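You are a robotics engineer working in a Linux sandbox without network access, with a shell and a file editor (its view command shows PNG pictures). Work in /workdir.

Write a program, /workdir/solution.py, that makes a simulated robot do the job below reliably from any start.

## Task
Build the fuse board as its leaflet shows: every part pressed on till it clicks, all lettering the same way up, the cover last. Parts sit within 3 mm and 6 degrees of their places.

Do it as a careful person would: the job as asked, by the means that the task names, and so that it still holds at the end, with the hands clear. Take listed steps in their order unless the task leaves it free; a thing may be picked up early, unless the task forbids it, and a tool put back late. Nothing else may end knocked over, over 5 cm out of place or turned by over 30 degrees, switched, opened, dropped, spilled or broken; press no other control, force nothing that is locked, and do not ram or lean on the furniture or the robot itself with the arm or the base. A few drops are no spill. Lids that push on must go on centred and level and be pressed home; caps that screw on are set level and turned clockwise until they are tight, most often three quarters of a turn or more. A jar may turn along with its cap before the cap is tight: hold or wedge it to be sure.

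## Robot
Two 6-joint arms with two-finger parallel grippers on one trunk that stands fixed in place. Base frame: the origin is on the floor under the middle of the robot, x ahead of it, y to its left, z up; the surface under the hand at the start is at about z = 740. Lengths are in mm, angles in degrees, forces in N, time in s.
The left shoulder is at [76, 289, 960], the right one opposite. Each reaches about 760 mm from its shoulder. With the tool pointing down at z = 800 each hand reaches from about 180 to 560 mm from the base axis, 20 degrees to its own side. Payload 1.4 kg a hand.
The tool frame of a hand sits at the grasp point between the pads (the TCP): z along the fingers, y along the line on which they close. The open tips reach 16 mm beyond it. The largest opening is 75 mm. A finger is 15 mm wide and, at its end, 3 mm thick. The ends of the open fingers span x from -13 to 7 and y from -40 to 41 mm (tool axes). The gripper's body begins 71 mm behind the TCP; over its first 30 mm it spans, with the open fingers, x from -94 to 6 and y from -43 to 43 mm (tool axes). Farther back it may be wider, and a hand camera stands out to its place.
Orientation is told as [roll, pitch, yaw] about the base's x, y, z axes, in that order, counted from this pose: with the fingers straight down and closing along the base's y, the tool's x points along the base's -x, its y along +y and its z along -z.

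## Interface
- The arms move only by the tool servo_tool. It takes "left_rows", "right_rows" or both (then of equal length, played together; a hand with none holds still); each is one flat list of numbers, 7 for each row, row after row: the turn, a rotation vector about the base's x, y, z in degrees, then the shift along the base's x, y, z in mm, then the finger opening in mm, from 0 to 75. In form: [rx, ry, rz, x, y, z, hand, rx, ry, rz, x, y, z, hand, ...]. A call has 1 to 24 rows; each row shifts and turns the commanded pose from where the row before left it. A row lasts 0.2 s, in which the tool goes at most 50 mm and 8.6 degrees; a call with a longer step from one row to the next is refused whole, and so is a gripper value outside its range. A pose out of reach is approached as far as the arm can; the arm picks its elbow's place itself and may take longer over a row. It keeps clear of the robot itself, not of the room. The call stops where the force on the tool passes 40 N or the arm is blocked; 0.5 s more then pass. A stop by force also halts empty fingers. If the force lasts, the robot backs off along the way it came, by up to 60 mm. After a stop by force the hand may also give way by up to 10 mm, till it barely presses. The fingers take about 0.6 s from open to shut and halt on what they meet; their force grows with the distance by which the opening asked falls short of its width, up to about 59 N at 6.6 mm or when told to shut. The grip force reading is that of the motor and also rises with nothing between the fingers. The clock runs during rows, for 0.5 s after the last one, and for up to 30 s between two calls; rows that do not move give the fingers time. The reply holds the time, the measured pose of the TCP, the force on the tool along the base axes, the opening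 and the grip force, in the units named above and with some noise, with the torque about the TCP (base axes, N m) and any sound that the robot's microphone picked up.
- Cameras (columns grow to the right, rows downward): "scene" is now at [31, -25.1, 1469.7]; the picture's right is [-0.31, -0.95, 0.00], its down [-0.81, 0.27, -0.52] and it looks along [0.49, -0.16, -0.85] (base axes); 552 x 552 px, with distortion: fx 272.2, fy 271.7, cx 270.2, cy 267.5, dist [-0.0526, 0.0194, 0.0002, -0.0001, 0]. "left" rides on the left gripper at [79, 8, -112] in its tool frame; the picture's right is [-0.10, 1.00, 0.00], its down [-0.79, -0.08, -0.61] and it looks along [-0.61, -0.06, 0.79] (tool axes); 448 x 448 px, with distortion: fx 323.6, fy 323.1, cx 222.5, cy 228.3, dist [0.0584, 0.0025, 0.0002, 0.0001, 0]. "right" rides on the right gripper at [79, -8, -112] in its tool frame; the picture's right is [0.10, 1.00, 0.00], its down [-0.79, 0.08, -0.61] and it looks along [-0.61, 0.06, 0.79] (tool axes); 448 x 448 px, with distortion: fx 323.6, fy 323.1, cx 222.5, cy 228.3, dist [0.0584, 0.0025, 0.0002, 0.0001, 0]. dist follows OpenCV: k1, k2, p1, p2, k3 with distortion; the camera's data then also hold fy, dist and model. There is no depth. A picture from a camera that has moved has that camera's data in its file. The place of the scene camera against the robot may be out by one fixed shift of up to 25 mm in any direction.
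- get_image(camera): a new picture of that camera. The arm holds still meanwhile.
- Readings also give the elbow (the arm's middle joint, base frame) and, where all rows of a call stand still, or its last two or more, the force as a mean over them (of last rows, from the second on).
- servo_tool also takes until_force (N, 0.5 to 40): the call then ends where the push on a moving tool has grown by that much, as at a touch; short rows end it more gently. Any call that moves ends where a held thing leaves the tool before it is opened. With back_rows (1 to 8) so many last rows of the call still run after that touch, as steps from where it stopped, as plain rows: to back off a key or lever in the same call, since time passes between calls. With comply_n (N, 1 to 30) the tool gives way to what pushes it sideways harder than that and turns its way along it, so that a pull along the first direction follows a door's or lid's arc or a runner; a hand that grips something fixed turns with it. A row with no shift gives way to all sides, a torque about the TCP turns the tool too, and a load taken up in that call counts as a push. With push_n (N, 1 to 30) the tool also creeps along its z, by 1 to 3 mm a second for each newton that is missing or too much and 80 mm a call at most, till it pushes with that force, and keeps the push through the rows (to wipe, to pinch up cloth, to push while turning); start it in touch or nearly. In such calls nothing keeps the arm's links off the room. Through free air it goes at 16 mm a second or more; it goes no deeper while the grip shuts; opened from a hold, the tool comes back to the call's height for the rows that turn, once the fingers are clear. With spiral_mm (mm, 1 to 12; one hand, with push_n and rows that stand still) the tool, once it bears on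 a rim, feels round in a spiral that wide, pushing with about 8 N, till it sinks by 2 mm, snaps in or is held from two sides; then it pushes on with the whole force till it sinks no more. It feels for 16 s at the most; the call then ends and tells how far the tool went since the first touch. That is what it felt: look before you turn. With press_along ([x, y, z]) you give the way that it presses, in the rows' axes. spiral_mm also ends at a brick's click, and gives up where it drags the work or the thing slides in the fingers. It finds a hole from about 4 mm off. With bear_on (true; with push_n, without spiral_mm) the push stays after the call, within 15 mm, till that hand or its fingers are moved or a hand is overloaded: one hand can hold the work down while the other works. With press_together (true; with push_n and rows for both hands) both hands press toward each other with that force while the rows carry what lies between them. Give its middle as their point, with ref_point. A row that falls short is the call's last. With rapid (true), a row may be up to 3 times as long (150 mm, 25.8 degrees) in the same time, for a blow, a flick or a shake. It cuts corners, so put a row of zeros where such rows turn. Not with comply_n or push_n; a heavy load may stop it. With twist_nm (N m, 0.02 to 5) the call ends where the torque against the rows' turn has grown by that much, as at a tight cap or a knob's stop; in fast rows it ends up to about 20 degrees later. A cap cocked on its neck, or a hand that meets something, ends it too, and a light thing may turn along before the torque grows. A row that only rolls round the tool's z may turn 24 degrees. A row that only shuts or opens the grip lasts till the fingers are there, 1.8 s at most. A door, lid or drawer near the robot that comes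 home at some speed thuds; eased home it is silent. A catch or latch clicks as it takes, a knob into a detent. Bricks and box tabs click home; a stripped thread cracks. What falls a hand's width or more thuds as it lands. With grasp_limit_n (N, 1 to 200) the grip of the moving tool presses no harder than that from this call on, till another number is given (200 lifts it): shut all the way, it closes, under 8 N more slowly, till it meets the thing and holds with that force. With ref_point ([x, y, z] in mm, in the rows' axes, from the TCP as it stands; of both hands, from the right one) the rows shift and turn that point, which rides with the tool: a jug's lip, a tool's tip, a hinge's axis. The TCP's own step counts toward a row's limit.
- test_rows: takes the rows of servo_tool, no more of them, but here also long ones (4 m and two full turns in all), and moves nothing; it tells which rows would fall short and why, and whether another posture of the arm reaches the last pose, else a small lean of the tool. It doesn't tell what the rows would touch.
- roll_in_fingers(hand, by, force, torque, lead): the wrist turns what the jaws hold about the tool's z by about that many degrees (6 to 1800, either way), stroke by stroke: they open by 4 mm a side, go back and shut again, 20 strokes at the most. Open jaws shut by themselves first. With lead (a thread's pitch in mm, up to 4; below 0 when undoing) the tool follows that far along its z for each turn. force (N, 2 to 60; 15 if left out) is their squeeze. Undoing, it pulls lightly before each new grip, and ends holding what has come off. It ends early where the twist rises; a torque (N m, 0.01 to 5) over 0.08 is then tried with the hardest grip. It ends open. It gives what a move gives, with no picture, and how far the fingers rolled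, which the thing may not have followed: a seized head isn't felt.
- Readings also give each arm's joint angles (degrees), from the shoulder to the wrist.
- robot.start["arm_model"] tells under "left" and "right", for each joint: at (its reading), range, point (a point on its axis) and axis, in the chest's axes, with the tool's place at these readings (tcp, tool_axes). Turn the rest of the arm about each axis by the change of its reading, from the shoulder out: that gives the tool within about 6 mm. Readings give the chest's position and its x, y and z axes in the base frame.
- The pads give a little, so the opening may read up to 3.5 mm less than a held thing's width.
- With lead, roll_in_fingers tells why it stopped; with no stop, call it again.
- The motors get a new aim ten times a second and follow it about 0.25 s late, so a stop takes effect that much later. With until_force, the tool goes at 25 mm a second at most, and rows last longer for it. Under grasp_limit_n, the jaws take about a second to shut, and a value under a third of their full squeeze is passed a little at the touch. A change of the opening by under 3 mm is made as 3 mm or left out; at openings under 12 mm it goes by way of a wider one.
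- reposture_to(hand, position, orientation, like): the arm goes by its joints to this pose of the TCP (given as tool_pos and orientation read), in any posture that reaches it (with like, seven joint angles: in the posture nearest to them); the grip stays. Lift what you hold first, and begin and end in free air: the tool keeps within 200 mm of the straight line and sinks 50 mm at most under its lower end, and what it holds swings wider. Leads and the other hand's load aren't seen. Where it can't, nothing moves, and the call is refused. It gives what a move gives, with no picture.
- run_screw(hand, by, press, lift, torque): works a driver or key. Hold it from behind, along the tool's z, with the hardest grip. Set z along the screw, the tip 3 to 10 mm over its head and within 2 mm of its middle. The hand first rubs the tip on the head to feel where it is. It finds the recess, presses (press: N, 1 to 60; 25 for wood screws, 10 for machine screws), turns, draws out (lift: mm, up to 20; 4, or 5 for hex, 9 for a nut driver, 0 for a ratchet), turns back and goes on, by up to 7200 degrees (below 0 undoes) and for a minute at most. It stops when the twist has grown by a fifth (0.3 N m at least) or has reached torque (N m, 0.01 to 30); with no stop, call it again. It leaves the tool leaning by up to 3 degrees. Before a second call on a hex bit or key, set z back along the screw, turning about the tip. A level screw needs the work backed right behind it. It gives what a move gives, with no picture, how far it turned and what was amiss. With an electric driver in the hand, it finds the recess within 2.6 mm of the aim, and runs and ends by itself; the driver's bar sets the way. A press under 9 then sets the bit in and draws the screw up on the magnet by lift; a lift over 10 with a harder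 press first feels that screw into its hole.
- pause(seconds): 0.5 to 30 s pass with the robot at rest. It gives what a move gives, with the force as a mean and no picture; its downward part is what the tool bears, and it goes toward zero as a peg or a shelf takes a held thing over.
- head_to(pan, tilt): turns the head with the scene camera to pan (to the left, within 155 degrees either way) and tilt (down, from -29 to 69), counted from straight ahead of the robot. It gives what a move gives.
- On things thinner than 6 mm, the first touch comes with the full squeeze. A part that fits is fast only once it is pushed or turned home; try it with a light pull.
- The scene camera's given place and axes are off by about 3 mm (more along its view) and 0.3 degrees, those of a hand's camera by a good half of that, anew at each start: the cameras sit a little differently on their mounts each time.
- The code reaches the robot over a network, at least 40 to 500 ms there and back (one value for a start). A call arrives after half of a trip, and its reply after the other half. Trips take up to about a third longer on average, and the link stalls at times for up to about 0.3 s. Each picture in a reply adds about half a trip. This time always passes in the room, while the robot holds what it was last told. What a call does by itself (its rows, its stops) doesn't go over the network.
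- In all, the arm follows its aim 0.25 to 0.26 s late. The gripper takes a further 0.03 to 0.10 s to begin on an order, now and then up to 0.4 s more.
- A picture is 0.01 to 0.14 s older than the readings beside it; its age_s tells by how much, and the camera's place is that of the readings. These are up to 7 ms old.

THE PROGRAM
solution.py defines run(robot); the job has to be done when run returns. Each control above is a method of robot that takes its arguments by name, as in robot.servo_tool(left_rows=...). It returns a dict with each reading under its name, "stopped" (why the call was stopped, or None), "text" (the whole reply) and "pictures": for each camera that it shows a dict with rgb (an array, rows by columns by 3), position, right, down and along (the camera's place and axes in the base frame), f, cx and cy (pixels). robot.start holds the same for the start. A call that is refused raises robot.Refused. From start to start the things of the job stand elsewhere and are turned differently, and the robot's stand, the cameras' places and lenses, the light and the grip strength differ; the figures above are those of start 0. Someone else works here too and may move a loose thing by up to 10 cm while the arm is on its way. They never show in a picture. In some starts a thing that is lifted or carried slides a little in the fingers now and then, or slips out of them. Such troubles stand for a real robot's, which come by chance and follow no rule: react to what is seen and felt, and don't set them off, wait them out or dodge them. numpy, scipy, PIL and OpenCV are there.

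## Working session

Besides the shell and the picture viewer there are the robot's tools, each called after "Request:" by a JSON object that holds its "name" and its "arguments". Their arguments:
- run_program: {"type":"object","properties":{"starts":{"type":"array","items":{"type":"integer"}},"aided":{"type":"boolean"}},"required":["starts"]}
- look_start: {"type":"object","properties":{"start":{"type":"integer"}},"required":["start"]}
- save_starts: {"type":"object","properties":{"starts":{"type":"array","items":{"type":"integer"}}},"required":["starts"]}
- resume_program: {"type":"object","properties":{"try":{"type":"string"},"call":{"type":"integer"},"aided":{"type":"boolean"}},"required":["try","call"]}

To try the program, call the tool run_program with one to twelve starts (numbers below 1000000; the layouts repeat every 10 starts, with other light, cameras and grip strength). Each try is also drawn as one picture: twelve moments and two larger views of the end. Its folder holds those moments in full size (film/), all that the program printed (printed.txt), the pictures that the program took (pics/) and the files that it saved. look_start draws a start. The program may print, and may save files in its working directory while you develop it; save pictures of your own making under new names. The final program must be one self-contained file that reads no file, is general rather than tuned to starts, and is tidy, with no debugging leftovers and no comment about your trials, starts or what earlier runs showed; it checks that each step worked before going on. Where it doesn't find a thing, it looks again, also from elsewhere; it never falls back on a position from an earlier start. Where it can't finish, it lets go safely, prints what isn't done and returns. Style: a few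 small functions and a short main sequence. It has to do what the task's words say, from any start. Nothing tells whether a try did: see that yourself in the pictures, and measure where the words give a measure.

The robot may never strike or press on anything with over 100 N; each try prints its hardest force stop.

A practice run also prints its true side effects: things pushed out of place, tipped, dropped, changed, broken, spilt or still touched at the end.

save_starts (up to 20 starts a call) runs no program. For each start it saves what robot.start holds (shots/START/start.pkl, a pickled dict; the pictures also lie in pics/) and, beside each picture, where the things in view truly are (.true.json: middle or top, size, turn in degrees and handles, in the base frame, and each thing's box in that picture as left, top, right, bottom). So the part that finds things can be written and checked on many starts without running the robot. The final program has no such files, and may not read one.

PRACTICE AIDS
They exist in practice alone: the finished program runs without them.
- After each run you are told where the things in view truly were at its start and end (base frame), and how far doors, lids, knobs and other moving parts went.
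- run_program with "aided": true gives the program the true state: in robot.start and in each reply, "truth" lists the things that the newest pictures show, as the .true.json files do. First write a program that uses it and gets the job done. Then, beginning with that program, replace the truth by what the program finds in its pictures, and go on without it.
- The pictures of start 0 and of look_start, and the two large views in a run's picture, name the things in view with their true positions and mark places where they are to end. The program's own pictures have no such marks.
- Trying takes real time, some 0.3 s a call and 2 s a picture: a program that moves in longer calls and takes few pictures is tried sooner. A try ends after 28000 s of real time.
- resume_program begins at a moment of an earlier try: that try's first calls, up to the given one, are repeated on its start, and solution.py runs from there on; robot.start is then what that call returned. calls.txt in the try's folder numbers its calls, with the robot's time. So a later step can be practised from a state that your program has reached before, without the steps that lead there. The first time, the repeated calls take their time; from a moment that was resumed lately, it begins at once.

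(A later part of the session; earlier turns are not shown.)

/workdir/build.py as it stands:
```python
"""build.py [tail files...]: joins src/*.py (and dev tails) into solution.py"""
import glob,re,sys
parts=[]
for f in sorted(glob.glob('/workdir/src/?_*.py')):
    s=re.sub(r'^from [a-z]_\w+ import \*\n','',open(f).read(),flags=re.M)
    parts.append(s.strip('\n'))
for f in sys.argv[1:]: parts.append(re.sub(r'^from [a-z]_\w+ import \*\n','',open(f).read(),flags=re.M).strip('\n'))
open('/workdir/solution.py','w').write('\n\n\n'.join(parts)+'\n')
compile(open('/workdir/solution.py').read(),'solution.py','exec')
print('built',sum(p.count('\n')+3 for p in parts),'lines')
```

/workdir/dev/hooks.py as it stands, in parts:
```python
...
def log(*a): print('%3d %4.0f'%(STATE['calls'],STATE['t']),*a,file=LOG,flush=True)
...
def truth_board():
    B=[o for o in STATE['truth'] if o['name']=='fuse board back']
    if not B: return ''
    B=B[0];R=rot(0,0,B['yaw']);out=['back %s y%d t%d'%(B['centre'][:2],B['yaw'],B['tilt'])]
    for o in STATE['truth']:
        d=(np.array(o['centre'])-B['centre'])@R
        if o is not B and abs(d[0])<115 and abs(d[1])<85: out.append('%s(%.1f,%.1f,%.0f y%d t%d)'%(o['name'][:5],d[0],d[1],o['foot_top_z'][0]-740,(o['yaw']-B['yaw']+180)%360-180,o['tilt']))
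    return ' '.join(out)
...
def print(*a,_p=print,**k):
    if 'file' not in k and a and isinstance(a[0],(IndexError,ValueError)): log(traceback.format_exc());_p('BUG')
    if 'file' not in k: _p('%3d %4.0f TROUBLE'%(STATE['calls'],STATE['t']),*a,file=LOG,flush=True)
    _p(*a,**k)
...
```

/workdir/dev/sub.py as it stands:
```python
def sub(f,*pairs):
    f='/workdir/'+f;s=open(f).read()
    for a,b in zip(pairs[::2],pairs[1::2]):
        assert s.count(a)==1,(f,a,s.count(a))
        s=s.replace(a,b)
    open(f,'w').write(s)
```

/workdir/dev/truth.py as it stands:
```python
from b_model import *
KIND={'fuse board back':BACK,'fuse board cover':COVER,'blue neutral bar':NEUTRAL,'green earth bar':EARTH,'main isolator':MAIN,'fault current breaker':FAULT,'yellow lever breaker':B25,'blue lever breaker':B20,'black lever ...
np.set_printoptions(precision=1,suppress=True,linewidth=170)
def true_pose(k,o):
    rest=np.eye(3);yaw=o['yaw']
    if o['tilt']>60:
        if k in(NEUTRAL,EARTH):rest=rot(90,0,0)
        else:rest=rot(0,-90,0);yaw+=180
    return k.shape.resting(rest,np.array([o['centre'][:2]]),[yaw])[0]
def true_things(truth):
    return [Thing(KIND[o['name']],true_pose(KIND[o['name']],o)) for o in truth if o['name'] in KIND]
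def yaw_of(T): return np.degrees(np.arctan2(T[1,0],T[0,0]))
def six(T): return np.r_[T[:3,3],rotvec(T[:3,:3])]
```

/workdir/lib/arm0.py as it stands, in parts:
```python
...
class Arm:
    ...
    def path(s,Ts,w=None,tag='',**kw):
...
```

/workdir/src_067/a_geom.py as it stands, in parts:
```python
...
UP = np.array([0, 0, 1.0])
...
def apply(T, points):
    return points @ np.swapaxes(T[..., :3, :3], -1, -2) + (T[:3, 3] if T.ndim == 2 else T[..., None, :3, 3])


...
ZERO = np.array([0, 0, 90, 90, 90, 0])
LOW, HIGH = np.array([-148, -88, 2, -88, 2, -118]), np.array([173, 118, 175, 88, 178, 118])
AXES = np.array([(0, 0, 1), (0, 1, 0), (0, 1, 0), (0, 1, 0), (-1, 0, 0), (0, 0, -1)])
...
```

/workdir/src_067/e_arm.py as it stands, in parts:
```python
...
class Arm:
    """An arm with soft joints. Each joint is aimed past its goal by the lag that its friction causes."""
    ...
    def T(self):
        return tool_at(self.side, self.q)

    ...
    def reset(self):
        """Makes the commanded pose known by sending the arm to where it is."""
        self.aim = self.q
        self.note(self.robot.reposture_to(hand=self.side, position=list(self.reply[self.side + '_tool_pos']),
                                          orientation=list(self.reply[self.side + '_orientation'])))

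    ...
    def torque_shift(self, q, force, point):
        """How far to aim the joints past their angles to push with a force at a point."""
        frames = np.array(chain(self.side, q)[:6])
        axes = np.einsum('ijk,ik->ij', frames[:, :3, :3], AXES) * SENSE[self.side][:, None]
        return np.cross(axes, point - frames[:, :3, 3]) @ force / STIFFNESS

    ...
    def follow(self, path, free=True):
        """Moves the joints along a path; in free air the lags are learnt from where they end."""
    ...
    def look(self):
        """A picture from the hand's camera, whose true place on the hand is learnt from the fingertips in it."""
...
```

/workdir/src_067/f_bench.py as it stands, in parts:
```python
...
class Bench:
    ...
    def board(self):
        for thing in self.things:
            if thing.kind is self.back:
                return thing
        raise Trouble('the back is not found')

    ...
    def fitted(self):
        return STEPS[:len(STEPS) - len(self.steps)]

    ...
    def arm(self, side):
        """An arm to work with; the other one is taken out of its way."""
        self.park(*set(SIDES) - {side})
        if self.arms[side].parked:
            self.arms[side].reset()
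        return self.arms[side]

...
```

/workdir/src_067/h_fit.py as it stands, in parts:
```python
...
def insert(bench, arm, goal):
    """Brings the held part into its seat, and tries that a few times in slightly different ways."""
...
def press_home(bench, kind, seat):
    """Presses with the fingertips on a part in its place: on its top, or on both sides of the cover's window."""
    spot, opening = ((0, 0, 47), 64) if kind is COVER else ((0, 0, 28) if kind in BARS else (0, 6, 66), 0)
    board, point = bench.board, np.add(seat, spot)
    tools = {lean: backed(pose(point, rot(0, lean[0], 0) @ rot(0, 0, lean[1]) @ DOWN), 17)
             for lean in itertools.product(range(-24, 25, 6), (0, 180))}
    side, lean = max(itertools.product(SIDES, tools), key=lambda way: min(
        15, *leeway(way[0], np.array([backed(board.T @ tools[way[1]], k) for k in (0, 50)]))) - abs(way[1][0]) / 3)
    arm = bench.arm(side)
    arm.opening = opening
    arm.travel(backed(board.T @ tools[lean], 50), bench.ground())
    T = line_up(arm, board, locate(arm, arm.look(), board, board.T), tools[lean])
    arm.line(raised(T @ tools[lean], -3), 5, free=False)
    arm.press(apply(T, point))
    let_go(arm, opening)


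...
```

```bash
cd /workdir && awk '$1>=560 && $1<=640' runs/068_start321/log.txt | grep -v "match\|calibrated\|expected 0" | cut -c1-250 | tail -62
```

```text
570 1113       follow 3 0 r green err [ 1.1 -0.2  0.8] [-0.21 -0.06 -0.09  0.03 -0.24  0.08] F [-4.0, -3.8, 2.9]
571 1114       follow 1 0 r green err [4.1 0.6 4.4] [-0.2  -0.34 -0.09 -0.56  0.15 -0.05] F [-3.7, -4.2, 4.1]
572 1115       follow 2 0 r green err [6.5 3.9 9.4] [-0.14 -0.68 -0.23 -1.17 -0.13 -0.16] F [-3.6, -3.9, 5.6]
572 1115   let_go [394.4 -17.  778. ] [-3.6, -3.9, 5.6]
575 1120       follow 4 0 r - err [-2.2 -0.3 -0.9] [ 0.17 -0.06  0.32 -0.06  0.11  0.24] F [2.5, 3.9, -6.0]
577 1126       follow 25 1 r - err [-0.7 -0.7  1.4] [-0.1   0.13 -0.41  0.43  0.19 -0.06] F [0.1, -0.1, -4.1]
579 1127   track lost [] shift [ -4.    4.9 -13.1] back [472.0, -190.0] y-94 t0 blue (-44.3,60.1,3 y0 t0) green(44.9,60.3,3 y0 t0) main (-72.2,1.0,5 y1 t0) fault(-36.1,0.5,5 y0 t0) yello(-9.0,0.4,5 y0 t0) blue (9.0,0.6,5 y0 t0) black(45.1,0.1,5 y-1 t
579 1127 PICK green breaker [423.1   6.2] right y 0.0 lean 0 cost 1
582 1135       follow 23 1 r - err [-0.2  3.1 -0.3] [ 0.04 -0.25  0.63 -0.99 -0.83 -0.32] F [-7.3, -4.4, -1.2]
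583 1135     identify green breaker 0.58 [423.3   7.3 777.5] off [ 0.1 -0.1] yaw -42 up 1.00 ['green lever [421.0, 9.0] y-41 t0 z740.0'] pic 583
584 1138       follow 5 1 r - err [-1.6  0.5 -0.9] [ 0.13  0.17 -0.07  0.19 -0.1  -0.14] F [-0.5, 0.4, 2.0]
586 1140       follow 7 0 r - err [-0.1  1.3 -0.5] [ 0.11  0.37 -0.57  0.34 -0.06  0.31] F [-0.2, 1.3, 2.6]
588 1143       follow 3 1 r green err [ 2.1 -0.4 -0.1] [-0.03  0.58 -1.14  0.66  0.43  0.08] F [-2.0, -0.4, -4.5]
589 1143   held w 44.6 [-1.3 -0.1 -1.2 -0.  -0.1  0.4]
589 1143 INSERT green breaker q [-2.5 37.  95.4 47.5 89.5 92. ]
590 1148       follow 17 1 r green err [-0.3 -1.  -0.5] [-0.12 -0.14  0.33 -0.24  0.06  0.2 ] F [1.7, -1.4, 2.9]
591 1148    off [ 5.3 -2.7 90.6] [472.0, -190.0] y-94 t 1 t2) green(63.1,0.4,5 y-1 t0)
592 1150       follow 1 1 r green err [-0.6 -2.9 -0.4] [-0.52 -0.23  0.49 -0.35 -0.26 -0.12] F [-8.9, -0.4, -2.9]
593 1152       follow 7 1 r green err [-2.  -1.9 -0.6] [-0.36 -0.31  0.69 -0.27 -0.17  0.14] F [1.6, -1.2, 2.4]
594 1152    off [ 7.5 -1.9 23.3] [472.0, -190.0] y-94 t 0 t0) green(63.1,0.4,5 y-1 t0)
595 1158    !! servo_tool ['heard: pop'] None
596 1158       follow 24 0 r green err [ 7.4 -1.1  9.7] [-0.55 -1.23 -0.23 -0.49 -1.01  0.11] F [-1.5, -2.5, 7.1]
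597 1158    off [-0.   0.1 -0.2] [472.0, -190.0] y-94 t 1 t1) green(63.1,0.4,5 y-1 t0)
598 1160       follow 1 0 r green err [16.5  1.2 21.3] [-0.24 -2.35 -1.4  -0.12 -1.16  0.01] F [3.2, -1.6, 13.2]
599 1161       follow 1 0 r green err [21.8  2.7 28.3] [-0.26 -3.16 -1.84 -0.1  -1.76 -0.02] F [2.8, -1.0, 13.6]
600 1162       follow 1 0 r green err [27.2  4.7 34.5] [-0.25 -3.84 -2.31 -0.06 -2.48 -0.03] F [-2.7, -0.7, 17.5]
601 1164       follow 1 0 r green err [32.8  6.5 41. ] [-0.27 -4.56 -2.85  0.08 -3.19 -0.06] F [-3.4, -1.5, 19.8]
602 1165       follow 1 0 r green err [37.9  8.2 46.9] [-0.26 -5.37 -3.15  0.08 -3.8  -0.07] F [-0.7, -0.4, 23.0]
603 1167       follow 1 0 r green err [42.3 10.2 52. ] [-0.26 -6.16 -3.28 -0.02 -4.52 -0.08] F [-1.0, -2.4, 25.9]
604 1168    !! servo_tool ['heard: snap'] None
604 1168       follow 1 0 r green err [47.1 11.3 55.7] [-0.35 -6.62 -3.67  0.02 -5.15 -0.08] F [1.2, -1.6, 27.6]
604 1168   let_go [ 460.9 -273.   804. ] [1.2, -1.6, 27.6]
607 1173       follow 4 0 r - err [-0.2  0.  -1.1] [ 0.   -0.05  0.35 -0.4   0.01  0.1 ] F [-0.7, -1.0, -2.7]
607 1173   -> True
608 1177       follow 17 1 r - err [0.3 0.7 1.8] [ 0.11 -0.1  -0.31  0.34 -0.08  0.1 ] F [4.7, -1.5, 2.7]
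610 1178   track lost [] shift [ -4.    4.9 -13.1] back [472.0, -190.0] y-94 t0 blue (-44.3,60.1,3 y0 t0) green(44.9,60.3,3 y0 t0) main (-72.2,1.0,5 y1 t0) fault(-36.1,0.5,5 y0 t0) yello(-9.0,0.4,5 y0 t0) blue (9.0,0.6,5 y0 t0) black(45.1,0.1,5 y-1 t
610 1178 PRESS green breaker (81, 0, 5.3) clicks 9
612 1184       follow 17 1 r - err [-0.3 -0.6 -0.6] [-0.22  0.14 -0.01  0.01 -0.34 -0.31] F [-7.1, 0.5, -1.0]
614 1186       follow 2 1 r - err [-0.1 -0.2 -1.3] [-0.06  0.42 -0.36  0.34 -0.08  0.11] F [-0.2, -0.4, 2.8]
616 1188       follow 7 0 r - err [ 4.4 -1.   5. ] [-0.16 -0.27 -0.75  0.21 -0.13  0.03] F [2.5, -0.2, 5.9]
617 1190       follow 1 0 r - err [16.1  5.  22.9] [-0.02 -2.37 -1.42 -0.23 -2.   -0.02] F [2.7, -1.4, 13.3]
618 1191       follow 1 0 r - err [19.2  7.8 30. ] [ 0.06 -3.04 -2.03  0.46 -2.8   0.16] F [-1.1, -1.6, 14.1]
619 1192       follow 1 0 r - err [25.6  9.2 37.2] [-0.02 -3.79 -2.56  0.27 -3.56 -0.11] F [-0.3, -0.5, 17.0]
620 1194       follow 1 0 r - err [31.3 10.8 44. ] [-0.03 -4.61 -2.97  0.21 -4.23  0.07] F [1.0, -1.5, 20.5]
621 1195       follow 1 0 r - err [35.1 13.1 49.5] [-0.01 -5.34 -3.2   0.3  -5.02 -0.11] F [3.0, -0.4, 24.3]
622 1197       follow 1 0 r - err [41.  15.  56.1] [-0.   -6.2  -3.58  0.26 -5.69  0.11] F [2.4, -0.9, 26.2]
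623 1198       follow 1 0 r - err [45.8 16.7 59.9] [-0.02 -6.65 -4.    0.25 -6.38 -0.11] F [1.2, 0.1, 27.7]
624 1200       follow 1 0 r - err [51.6 19.  64.9] [ 0.02 -7.36 -4.29  0.06 -7.16  0.03] F [1.4, -1.4, 30.6]
625 1202       follow 1 0 r - err [57.9 20.9 70.8] [ 0.05 -8.25 -4.57 -0.13 -7.82  0.06] F [1.3, -1.3, 32.7]
626 1204    !! servo_tool ['stopped in row 6 (right hand): the arm was blocked (hand on something outside); the commanded pose is now the measured one'] stopped in row 6 (right hand): the arm was blocked (hand on something outside); the commanded pos
627 1204       follow 1 0 r - err [70.7 23.2 86.7] [ -0.17 -10.07  -5.66  -0.15  -9.31  -0.05] F [1.4, 0.4, 2.6]
628 1205   let_go [ 477.4 -273.3  829.8] [-1.3, 0.2, 1.5]
631 1209       follow 4 0 r - err [ 0.4 -0.7  0.4] [-0.1   0.06 -0.19  0.13  0.    0.  ] F [0.1, 0.3, -5.3]
631 1209   clicks 9
631 1209 PRESS green breaker (63, 0, 5.3) clicks 9
632 1211       follow 5 1 r - err [1.9 0.1 3. ] [ 0.    0.09 -0.84  0.57 -0.01  0.02] F [-0.2, -0.6, -3.5]
634 1213       follow 3 1 r - err [ 0.3 -0.4 -0.3] [-0.09 -0.09  0.22 -0.33 -0.06 -0.14] F [0.5, 0.5, 2.9]
636 1216       follow 8 0 r - err [0.  0.1 4.3] [-0.01 -0.4  -0.37  0.75 -0.06 -0.04] F [0.3, -0.9, 6.9]
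637 1217       follow 1 0 r - err [15.4  6.4 23. ] [ 0.05 -2.39 -1.44 -0.08 -2.05 -0.08] F [1.2, -1.0, 13.1]
638 1218       follow 1 0 r - err [19.6  8.6 30.3] [ 0.04 -3.22 -1.86  0.11 -2.82  0.  ] F [0.8, -1.0, 15.3]
639 1219       follow 1 0 r - err [25.8 10.7 37. ] [ 0.07 -3.99 -2.28 -0.13 -3.46  0.02] F [3.3, -0.8, 20.8]
640 1221       follow 1 0 r - err [30.1 11.5 43.2] [-0.1  -4.83 -2.52 -0.09 -4.13  0.05] F [1.8, -0.7, 20.6]
```

```bash
cd /workdir && grep "^579\|^610\|^843" runs/068_start321/log.txt | grep track | sed 's/.*black(45/black(45/'; grep -c "heard: pop" runs/0[456]*/log.txt | grep -v ":0"; grep -h -A1 "PRESS" runs/0[45][0-9]*/log.txt runs/068*/log.txt | grep PRESS | grep -v cover | wc -l
```

```text
black(45.1,0.1,5 y-1 t0) black(27.1,-0.1,5 y-1 t0) green(63.1,0.4,5 y-1 t0)
black(45.1,0.1,5 y-1 t0) black(27.1,-0.1,5 y-1 t0) green(81.2,-0.3,7 y-1 t0) green(63.1,0.4,5 y-1 t0)
black(45.1,0.1,5 y-1 t0) black(27.1,-0.1,5 y-1 t0) green(80.2,-0.4,7 y0 t0) green(62.1,0.3,5 y-1 t0) fuse (-0.1,1.0,13 y-180 t0)
runs/041_start63/log.txt:1
runs/052_start119/log.txt:1
runs/062_start307/log.txt:1
runs/064_start110/log.txt:1
runs/065_start218/log.txt:1
runs/067_start218/log.txt:1
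runs/068_start321/log.txt:1
runs/068_start322/log.txt:1
12
```

```bash
cd /workdir && ls runs/068_start321/snaps | sort -n | grep "^6"; grep " 117[2-4]\.. s" runs/068_start321/calls.txt; echo "068_start321 607" >> dev/resume.txt
cat > dev/x12.py <<'E'
MODE='plain'
def press(self, point, sideways=0):
    q=self.q;B=STATE['bench'].board.T
    for k,force in enumerate(range(9,40,3)):
        side={'plain':0,'y':.12*force*(-1)**k*B[:3,1],'x':.08*force*(-1)**k*B[:3,0]}[MODE]
        told=self.follow([q+self.torque_shift(q,side-force*UP,point)],free=False)
        if k in(0,5): self.look();log('   state',truth_board()[-60:],self.reply[self.side+'_ft_force'])
        if 'snap' in told or 'stopped' in told: break
    if force>30: self.reset()
    print(MODE,force,'snap' in told)
    if 'snap' in told: raise SystemExit
Arm.press=press
def fasten(bench,clicks):
    global MODE
    for MODE in ('plain','plain','y','x'):
        press_home(bench,*bench.fitted[-1])
    raise SystemExit
E
python3 build.py dev/truth.py dev/hooks.py dev/x12.py
```

```text
607_1172.7.pkl
607 1172.7 s servo_tool
built 1860 lines
```

Request:
{"name": "resume_program", "arguments": {"try": "068_start321", "call": 607, "aided": true}}

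```text
start 321: the program ran to its end; ended at 1252 s after 61 calls; force stops 0; side effects: wf breaker4 is still touched; picture: runs/070_start321/film.png
truly, at the start (base frame, mm): fuse board back middle [473.0, -194.0, 752.0], turned -92.0 degrees; blue neutral bar middle [498.0, -413.0, 746.0], turned 82.0 degrees; green earth bar middle [554.0, 128.0, 746.0], turned 30.0 degrees; main isolator middle [630.0, -574.0, 758.0], turned 95.0 degrees; fault current breaker middle [590.0, -383.0, 758.0], turned 140.0 degrees; yellow lever breaker middle [361.0, 28.0, 778.0], turned -103.0 degrees; blue lever breaker middle [501.0, 53.0, 778.0], turned -99.0 degrees; black lever breaker middle [606.0, -44.0, 778.0], turned -73.0 degrees; black lever breaker middle [466.0, -6.0, 778.0], turned -79.0 degrees; green lever breaker middle [691.0, 60.0, 778.0], turned -64.0 degrees; green lever breaker middle [340.0, 114.0, 778.0], turned -104.0 degrees; fuse board cover middle [364.0, -456.0, 771.0], turned -75.0 degrees; screw foot middle [405.0, 360.0, 766.0], turned -90.0 degrees; screw foot middle [405.0, 280.0, 766.0], turned -90.0 degrees; screw foot middle [485.0, 360.0, 766.0], turned -90.0 degrees; thick pine block middle [445.0, 320.0, 753.0], turned -90.0 degrees
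truly, at the end (base frame, mm): fuse board back middle [472.0, -190.0, 752.0], turned -94.0 degrees; blue neutral bar middle [535.0, -149.0, 757.0], turned -94.0 degrees; green earth bar middle [529.0, -239.0, 757.0], turned -94.0 degrees; main isolator middle [478.0, -118.0, 783.0], turned -93.0 degrees; fault current breaker middle [475.0, -154.0, 783.0], turned -94.0 degrees; yellow lever breaker middle [473.0, -181.0, 783.0], turned -94.0 degrees; blue lever breaker middle [472.0, -199.0, 783.0], turned -94.0 degrees; black lever breaker middle [469.0, -235.0, 783.0], turned -95.0 degrees; black lever breaker middle [470.0, -217.0, 783.0], turned -95.0 degrees; green lever breaker middle [466.0, -271.0, 783.0], turned -95.0 degrees; green lever breaker middle [468.0, -253.0, 783.0], turned -95.0 degrees; fuse board cover middle [364.0, -456.0, 771.0], turned -75.0 degrees; screw foot middle [405.0, 360.0, 766.0], turned -90.0 degrees; fuse board leaflet middle [801.0, -217.0, 873.0], turned -98.0 degrees; screw foot middle [405.0, 280.0, 766.0], turned -90.0 degrees; thick pine block middle [445.0, 320.0, 753.0], turned -90.0 degrees
plain 36 False
plain 36 False
y 24 True
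calls 668 t 1251.7 cpu 2
```

```bash
cd /workdir && python3 - <<'E'
import sys;sys.path.insert(0,'dev')
from sub import sub
sub('src/e_arm.py',
'''    def press(self, point, sideways=0):
        """Pushes down at a point, harder and harder; tells whether something clicked."""
        q = self.q
        for force in range(9, 40, 3):
            told = self.follow([q + self.torque_shift(q, sideways - force * UP, point)], free=False)
''','''    def press(self, point, sideways=0, rocking=0):
        """Pushes down at a point, harder and harder and rocking to and fro; tells whether something clicked."""
        q = self.q
        for step, force in enumerate(range(9, 40, 3)):
            push = sideways + force * (rocking * (-1) ** step - UP)
            told = self.follow([q + self.torque_shift(q, push, point)], free=False)
''')
sub('src/h_fit.py',"    arm.press(apply(T, point))\n","    arm.press(apply(T, point), rocking=.12 * T[:3, 1])\n")
sub('src/a_geom.py',"np.array([-148, -88, 2, -88, 2, -118])","np.array([-148, -88, 25, -88, 2, -118])")
E
grep -n "LOW" src/*.py | cut -c1-140; awk '$1>=0' runs/068_start322/log.txt | grep -B12 -A25 "heard: pop" | grep -v "match\|calibrated\|expected 0" | cut -c1-200
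```

```text
src/a_geom.py:78:LOW, HIGH = np.array([-148, -88, 25, -88, 2, -118]), np.array([173, 118, 175, 88, 178, 118])
src/a_geom.py:130:    room = np.min([(q - LOW).min(-1), (HIGH - q).min(-1), (q[..., 2] - 22) / 2, (INWARD_SWING - q[..., 0]) * 2,
src/e_arm.py:70:        rows, told, aims = [], '', np.clip(aims, LOW + .5, HIGH - .5)
src/e_arm.py:127:        if not ((LOW < path) & (path < HIGH)).all():
386  931       follow 24 0 r yello err [ 7.1  2.1 13. ] [-0.44 -1.72  0.13 -0.83 -1.25 -0.4 ] F [-2.2, -3.1, 6.1]
387  931    off [1.4 0.3 0.7] [475.0, -154.0] y-77 t y1 t0) yello(-9.2,0.1,6 y0 t0)
388  934       follow 1 0 r yello err [15.6  6.5 26.2] [-0.22 -2.66 -1.46 -0.18 -1.35 -0.16] F [2.1, 0.3, 12.6]
389  935       follow 1 0 r yello err [19.1  9.7 34.7] [-0.21 -3.59 -1.86  0.12 -2.05 -0.04] F [4.2, 0.6, 14.0]
390  937       follow 1 0 r yello err [25.  13.7 42.9] [-0.21 -4.45 -2.35 -0.07 -2.81 -0.06] F [0.9, -2.0, 17.8]
391  939       follow 1 0 r yello err [29.4 17.4 50.6] [-0.16 -5.36 -2.67 -0.06 -3.5  -0.01] F [2.0, 0.5, 21.0]
392  941       follow 1 0 r yello err [33.7 20.6 58. ] [-0.16 -6.26 -2.98  0.01 -4.18 -0.01] F [0.4, -0.9, 22.6]
393  942    !! servo_tool ['heard: snap'] None
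393  942       follow 1 0 r yello err [38.8 24.3 64.7] [-0.17 -7.06 -3.37 -0.04 -4.95 -0.13] F [2.0, -0.4, 25.9]
393  942   let_go [ 469.3 -147.9  810.9] [2.0, -0.4, 25.9]
394  944    !! servo_tool ['heard: pop'] None
395  946    !! servo_tool ['heard: snap'] None
396  948       follow 4 0 r - err [-0.6 -0.7 -2.4] [-0.03  0.48 -0.3   0.32  0.07 -0.01] F [-1.2, -0.1, -3.5]
396  948   -> True
397  952       follow 17 1 r - err [-0.8 -0.6 -1. ] [-0.33  0.26  0.02  0.09 -0.21 -0.22] F [5.2, -2.5, 2.2]
399  954   track lost [] shift [ -6.1  -1.9 -27.7] back [475.0, -154.0] y-77 t0 blue (-45.5,60.8,3 y0 t0) green(44.8,60.5,3 y0 t0) main (-72.8,0.4,5 y1 t0) fault(-36.9,0.3,5 y1 t0) yello(-9.2,0.1,5 y0
399  954 PICK blue breaker [590.4  84.7] left y -37.5 lean 38 cost 14
401  964       follow 18 1 l - err [-2.2 -2.6 -2.9] [ 0.27  0.39 -0.18  0.32 -0.1   0.12] F [-12.7, 1.3, -0.6]
402  964     identify blue breaker 0.51 [592.2  82.1 778.6] off [ 0.1 -0.1] yaw -74 up 1.00 ['blue lever  [592.0, 87.0] y-73 t0 z740.0'] pic 402
403  968       follow 4 1 l - err [-1.7  2.5 -2.5] [-0.21  0.15  0.12  0.44 -0.03 -0.2 ] F [-12.1, 2.5, 0.2]
405  970       follow 1 1 l - err [ 0.7  3.2 -1.4] [-0.35 -0.07  0.45 -0.3  -0.1  -0.34] F [14.8, -2.1, -0.8]
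407  972       follow 1 1 l - err [ 1.   3.2 -1.9] [-0.35  0.17  0.08 -0.11 -0.07 -0.19] F [-1.0, 0.0, -3.8]
409  976       follow 7 0 l - err [-0.6  0.8 -0.8] [ 0.02 -0.26  0.63 -0.35  0.33  0.25] F [-13.1, 4.0, 0.8]
411  980       follow 3 1 l blue  err [0.4 0.8 0.3] [-0.05 -0.32  0.58 -0.45  0.13 -0.02] F [-0.8, 0.4, -4.5]
412  980   held w 44.2 [-0.9 -0.4  1.   0.4  0.3  0.3]
412  980 PUT [ 323.5 -234.9  740. ] yaw -61
414  988       follow 22 1 l blue  err [-6.5 -2.9 -2.5] [ 0.73  0.16  0.24 -0.31  0.22  0.14] F [0.1, -0.2, 1.8]
416  990       follow 4 0 l blue  err [ 1.2 -2.2  4.9] [ 0.01 -0.02 -0.97  0.65  0.06 -0.09] F [0.3, -0.9, 2.2]
```

```bash
cd /workdir && python3 build.py dev/truth.py dev/hooks.py && awk 'length>120' src/*.py; rm -rf src_067; cp -r src src_070
```

```text
built 1842 lines
```

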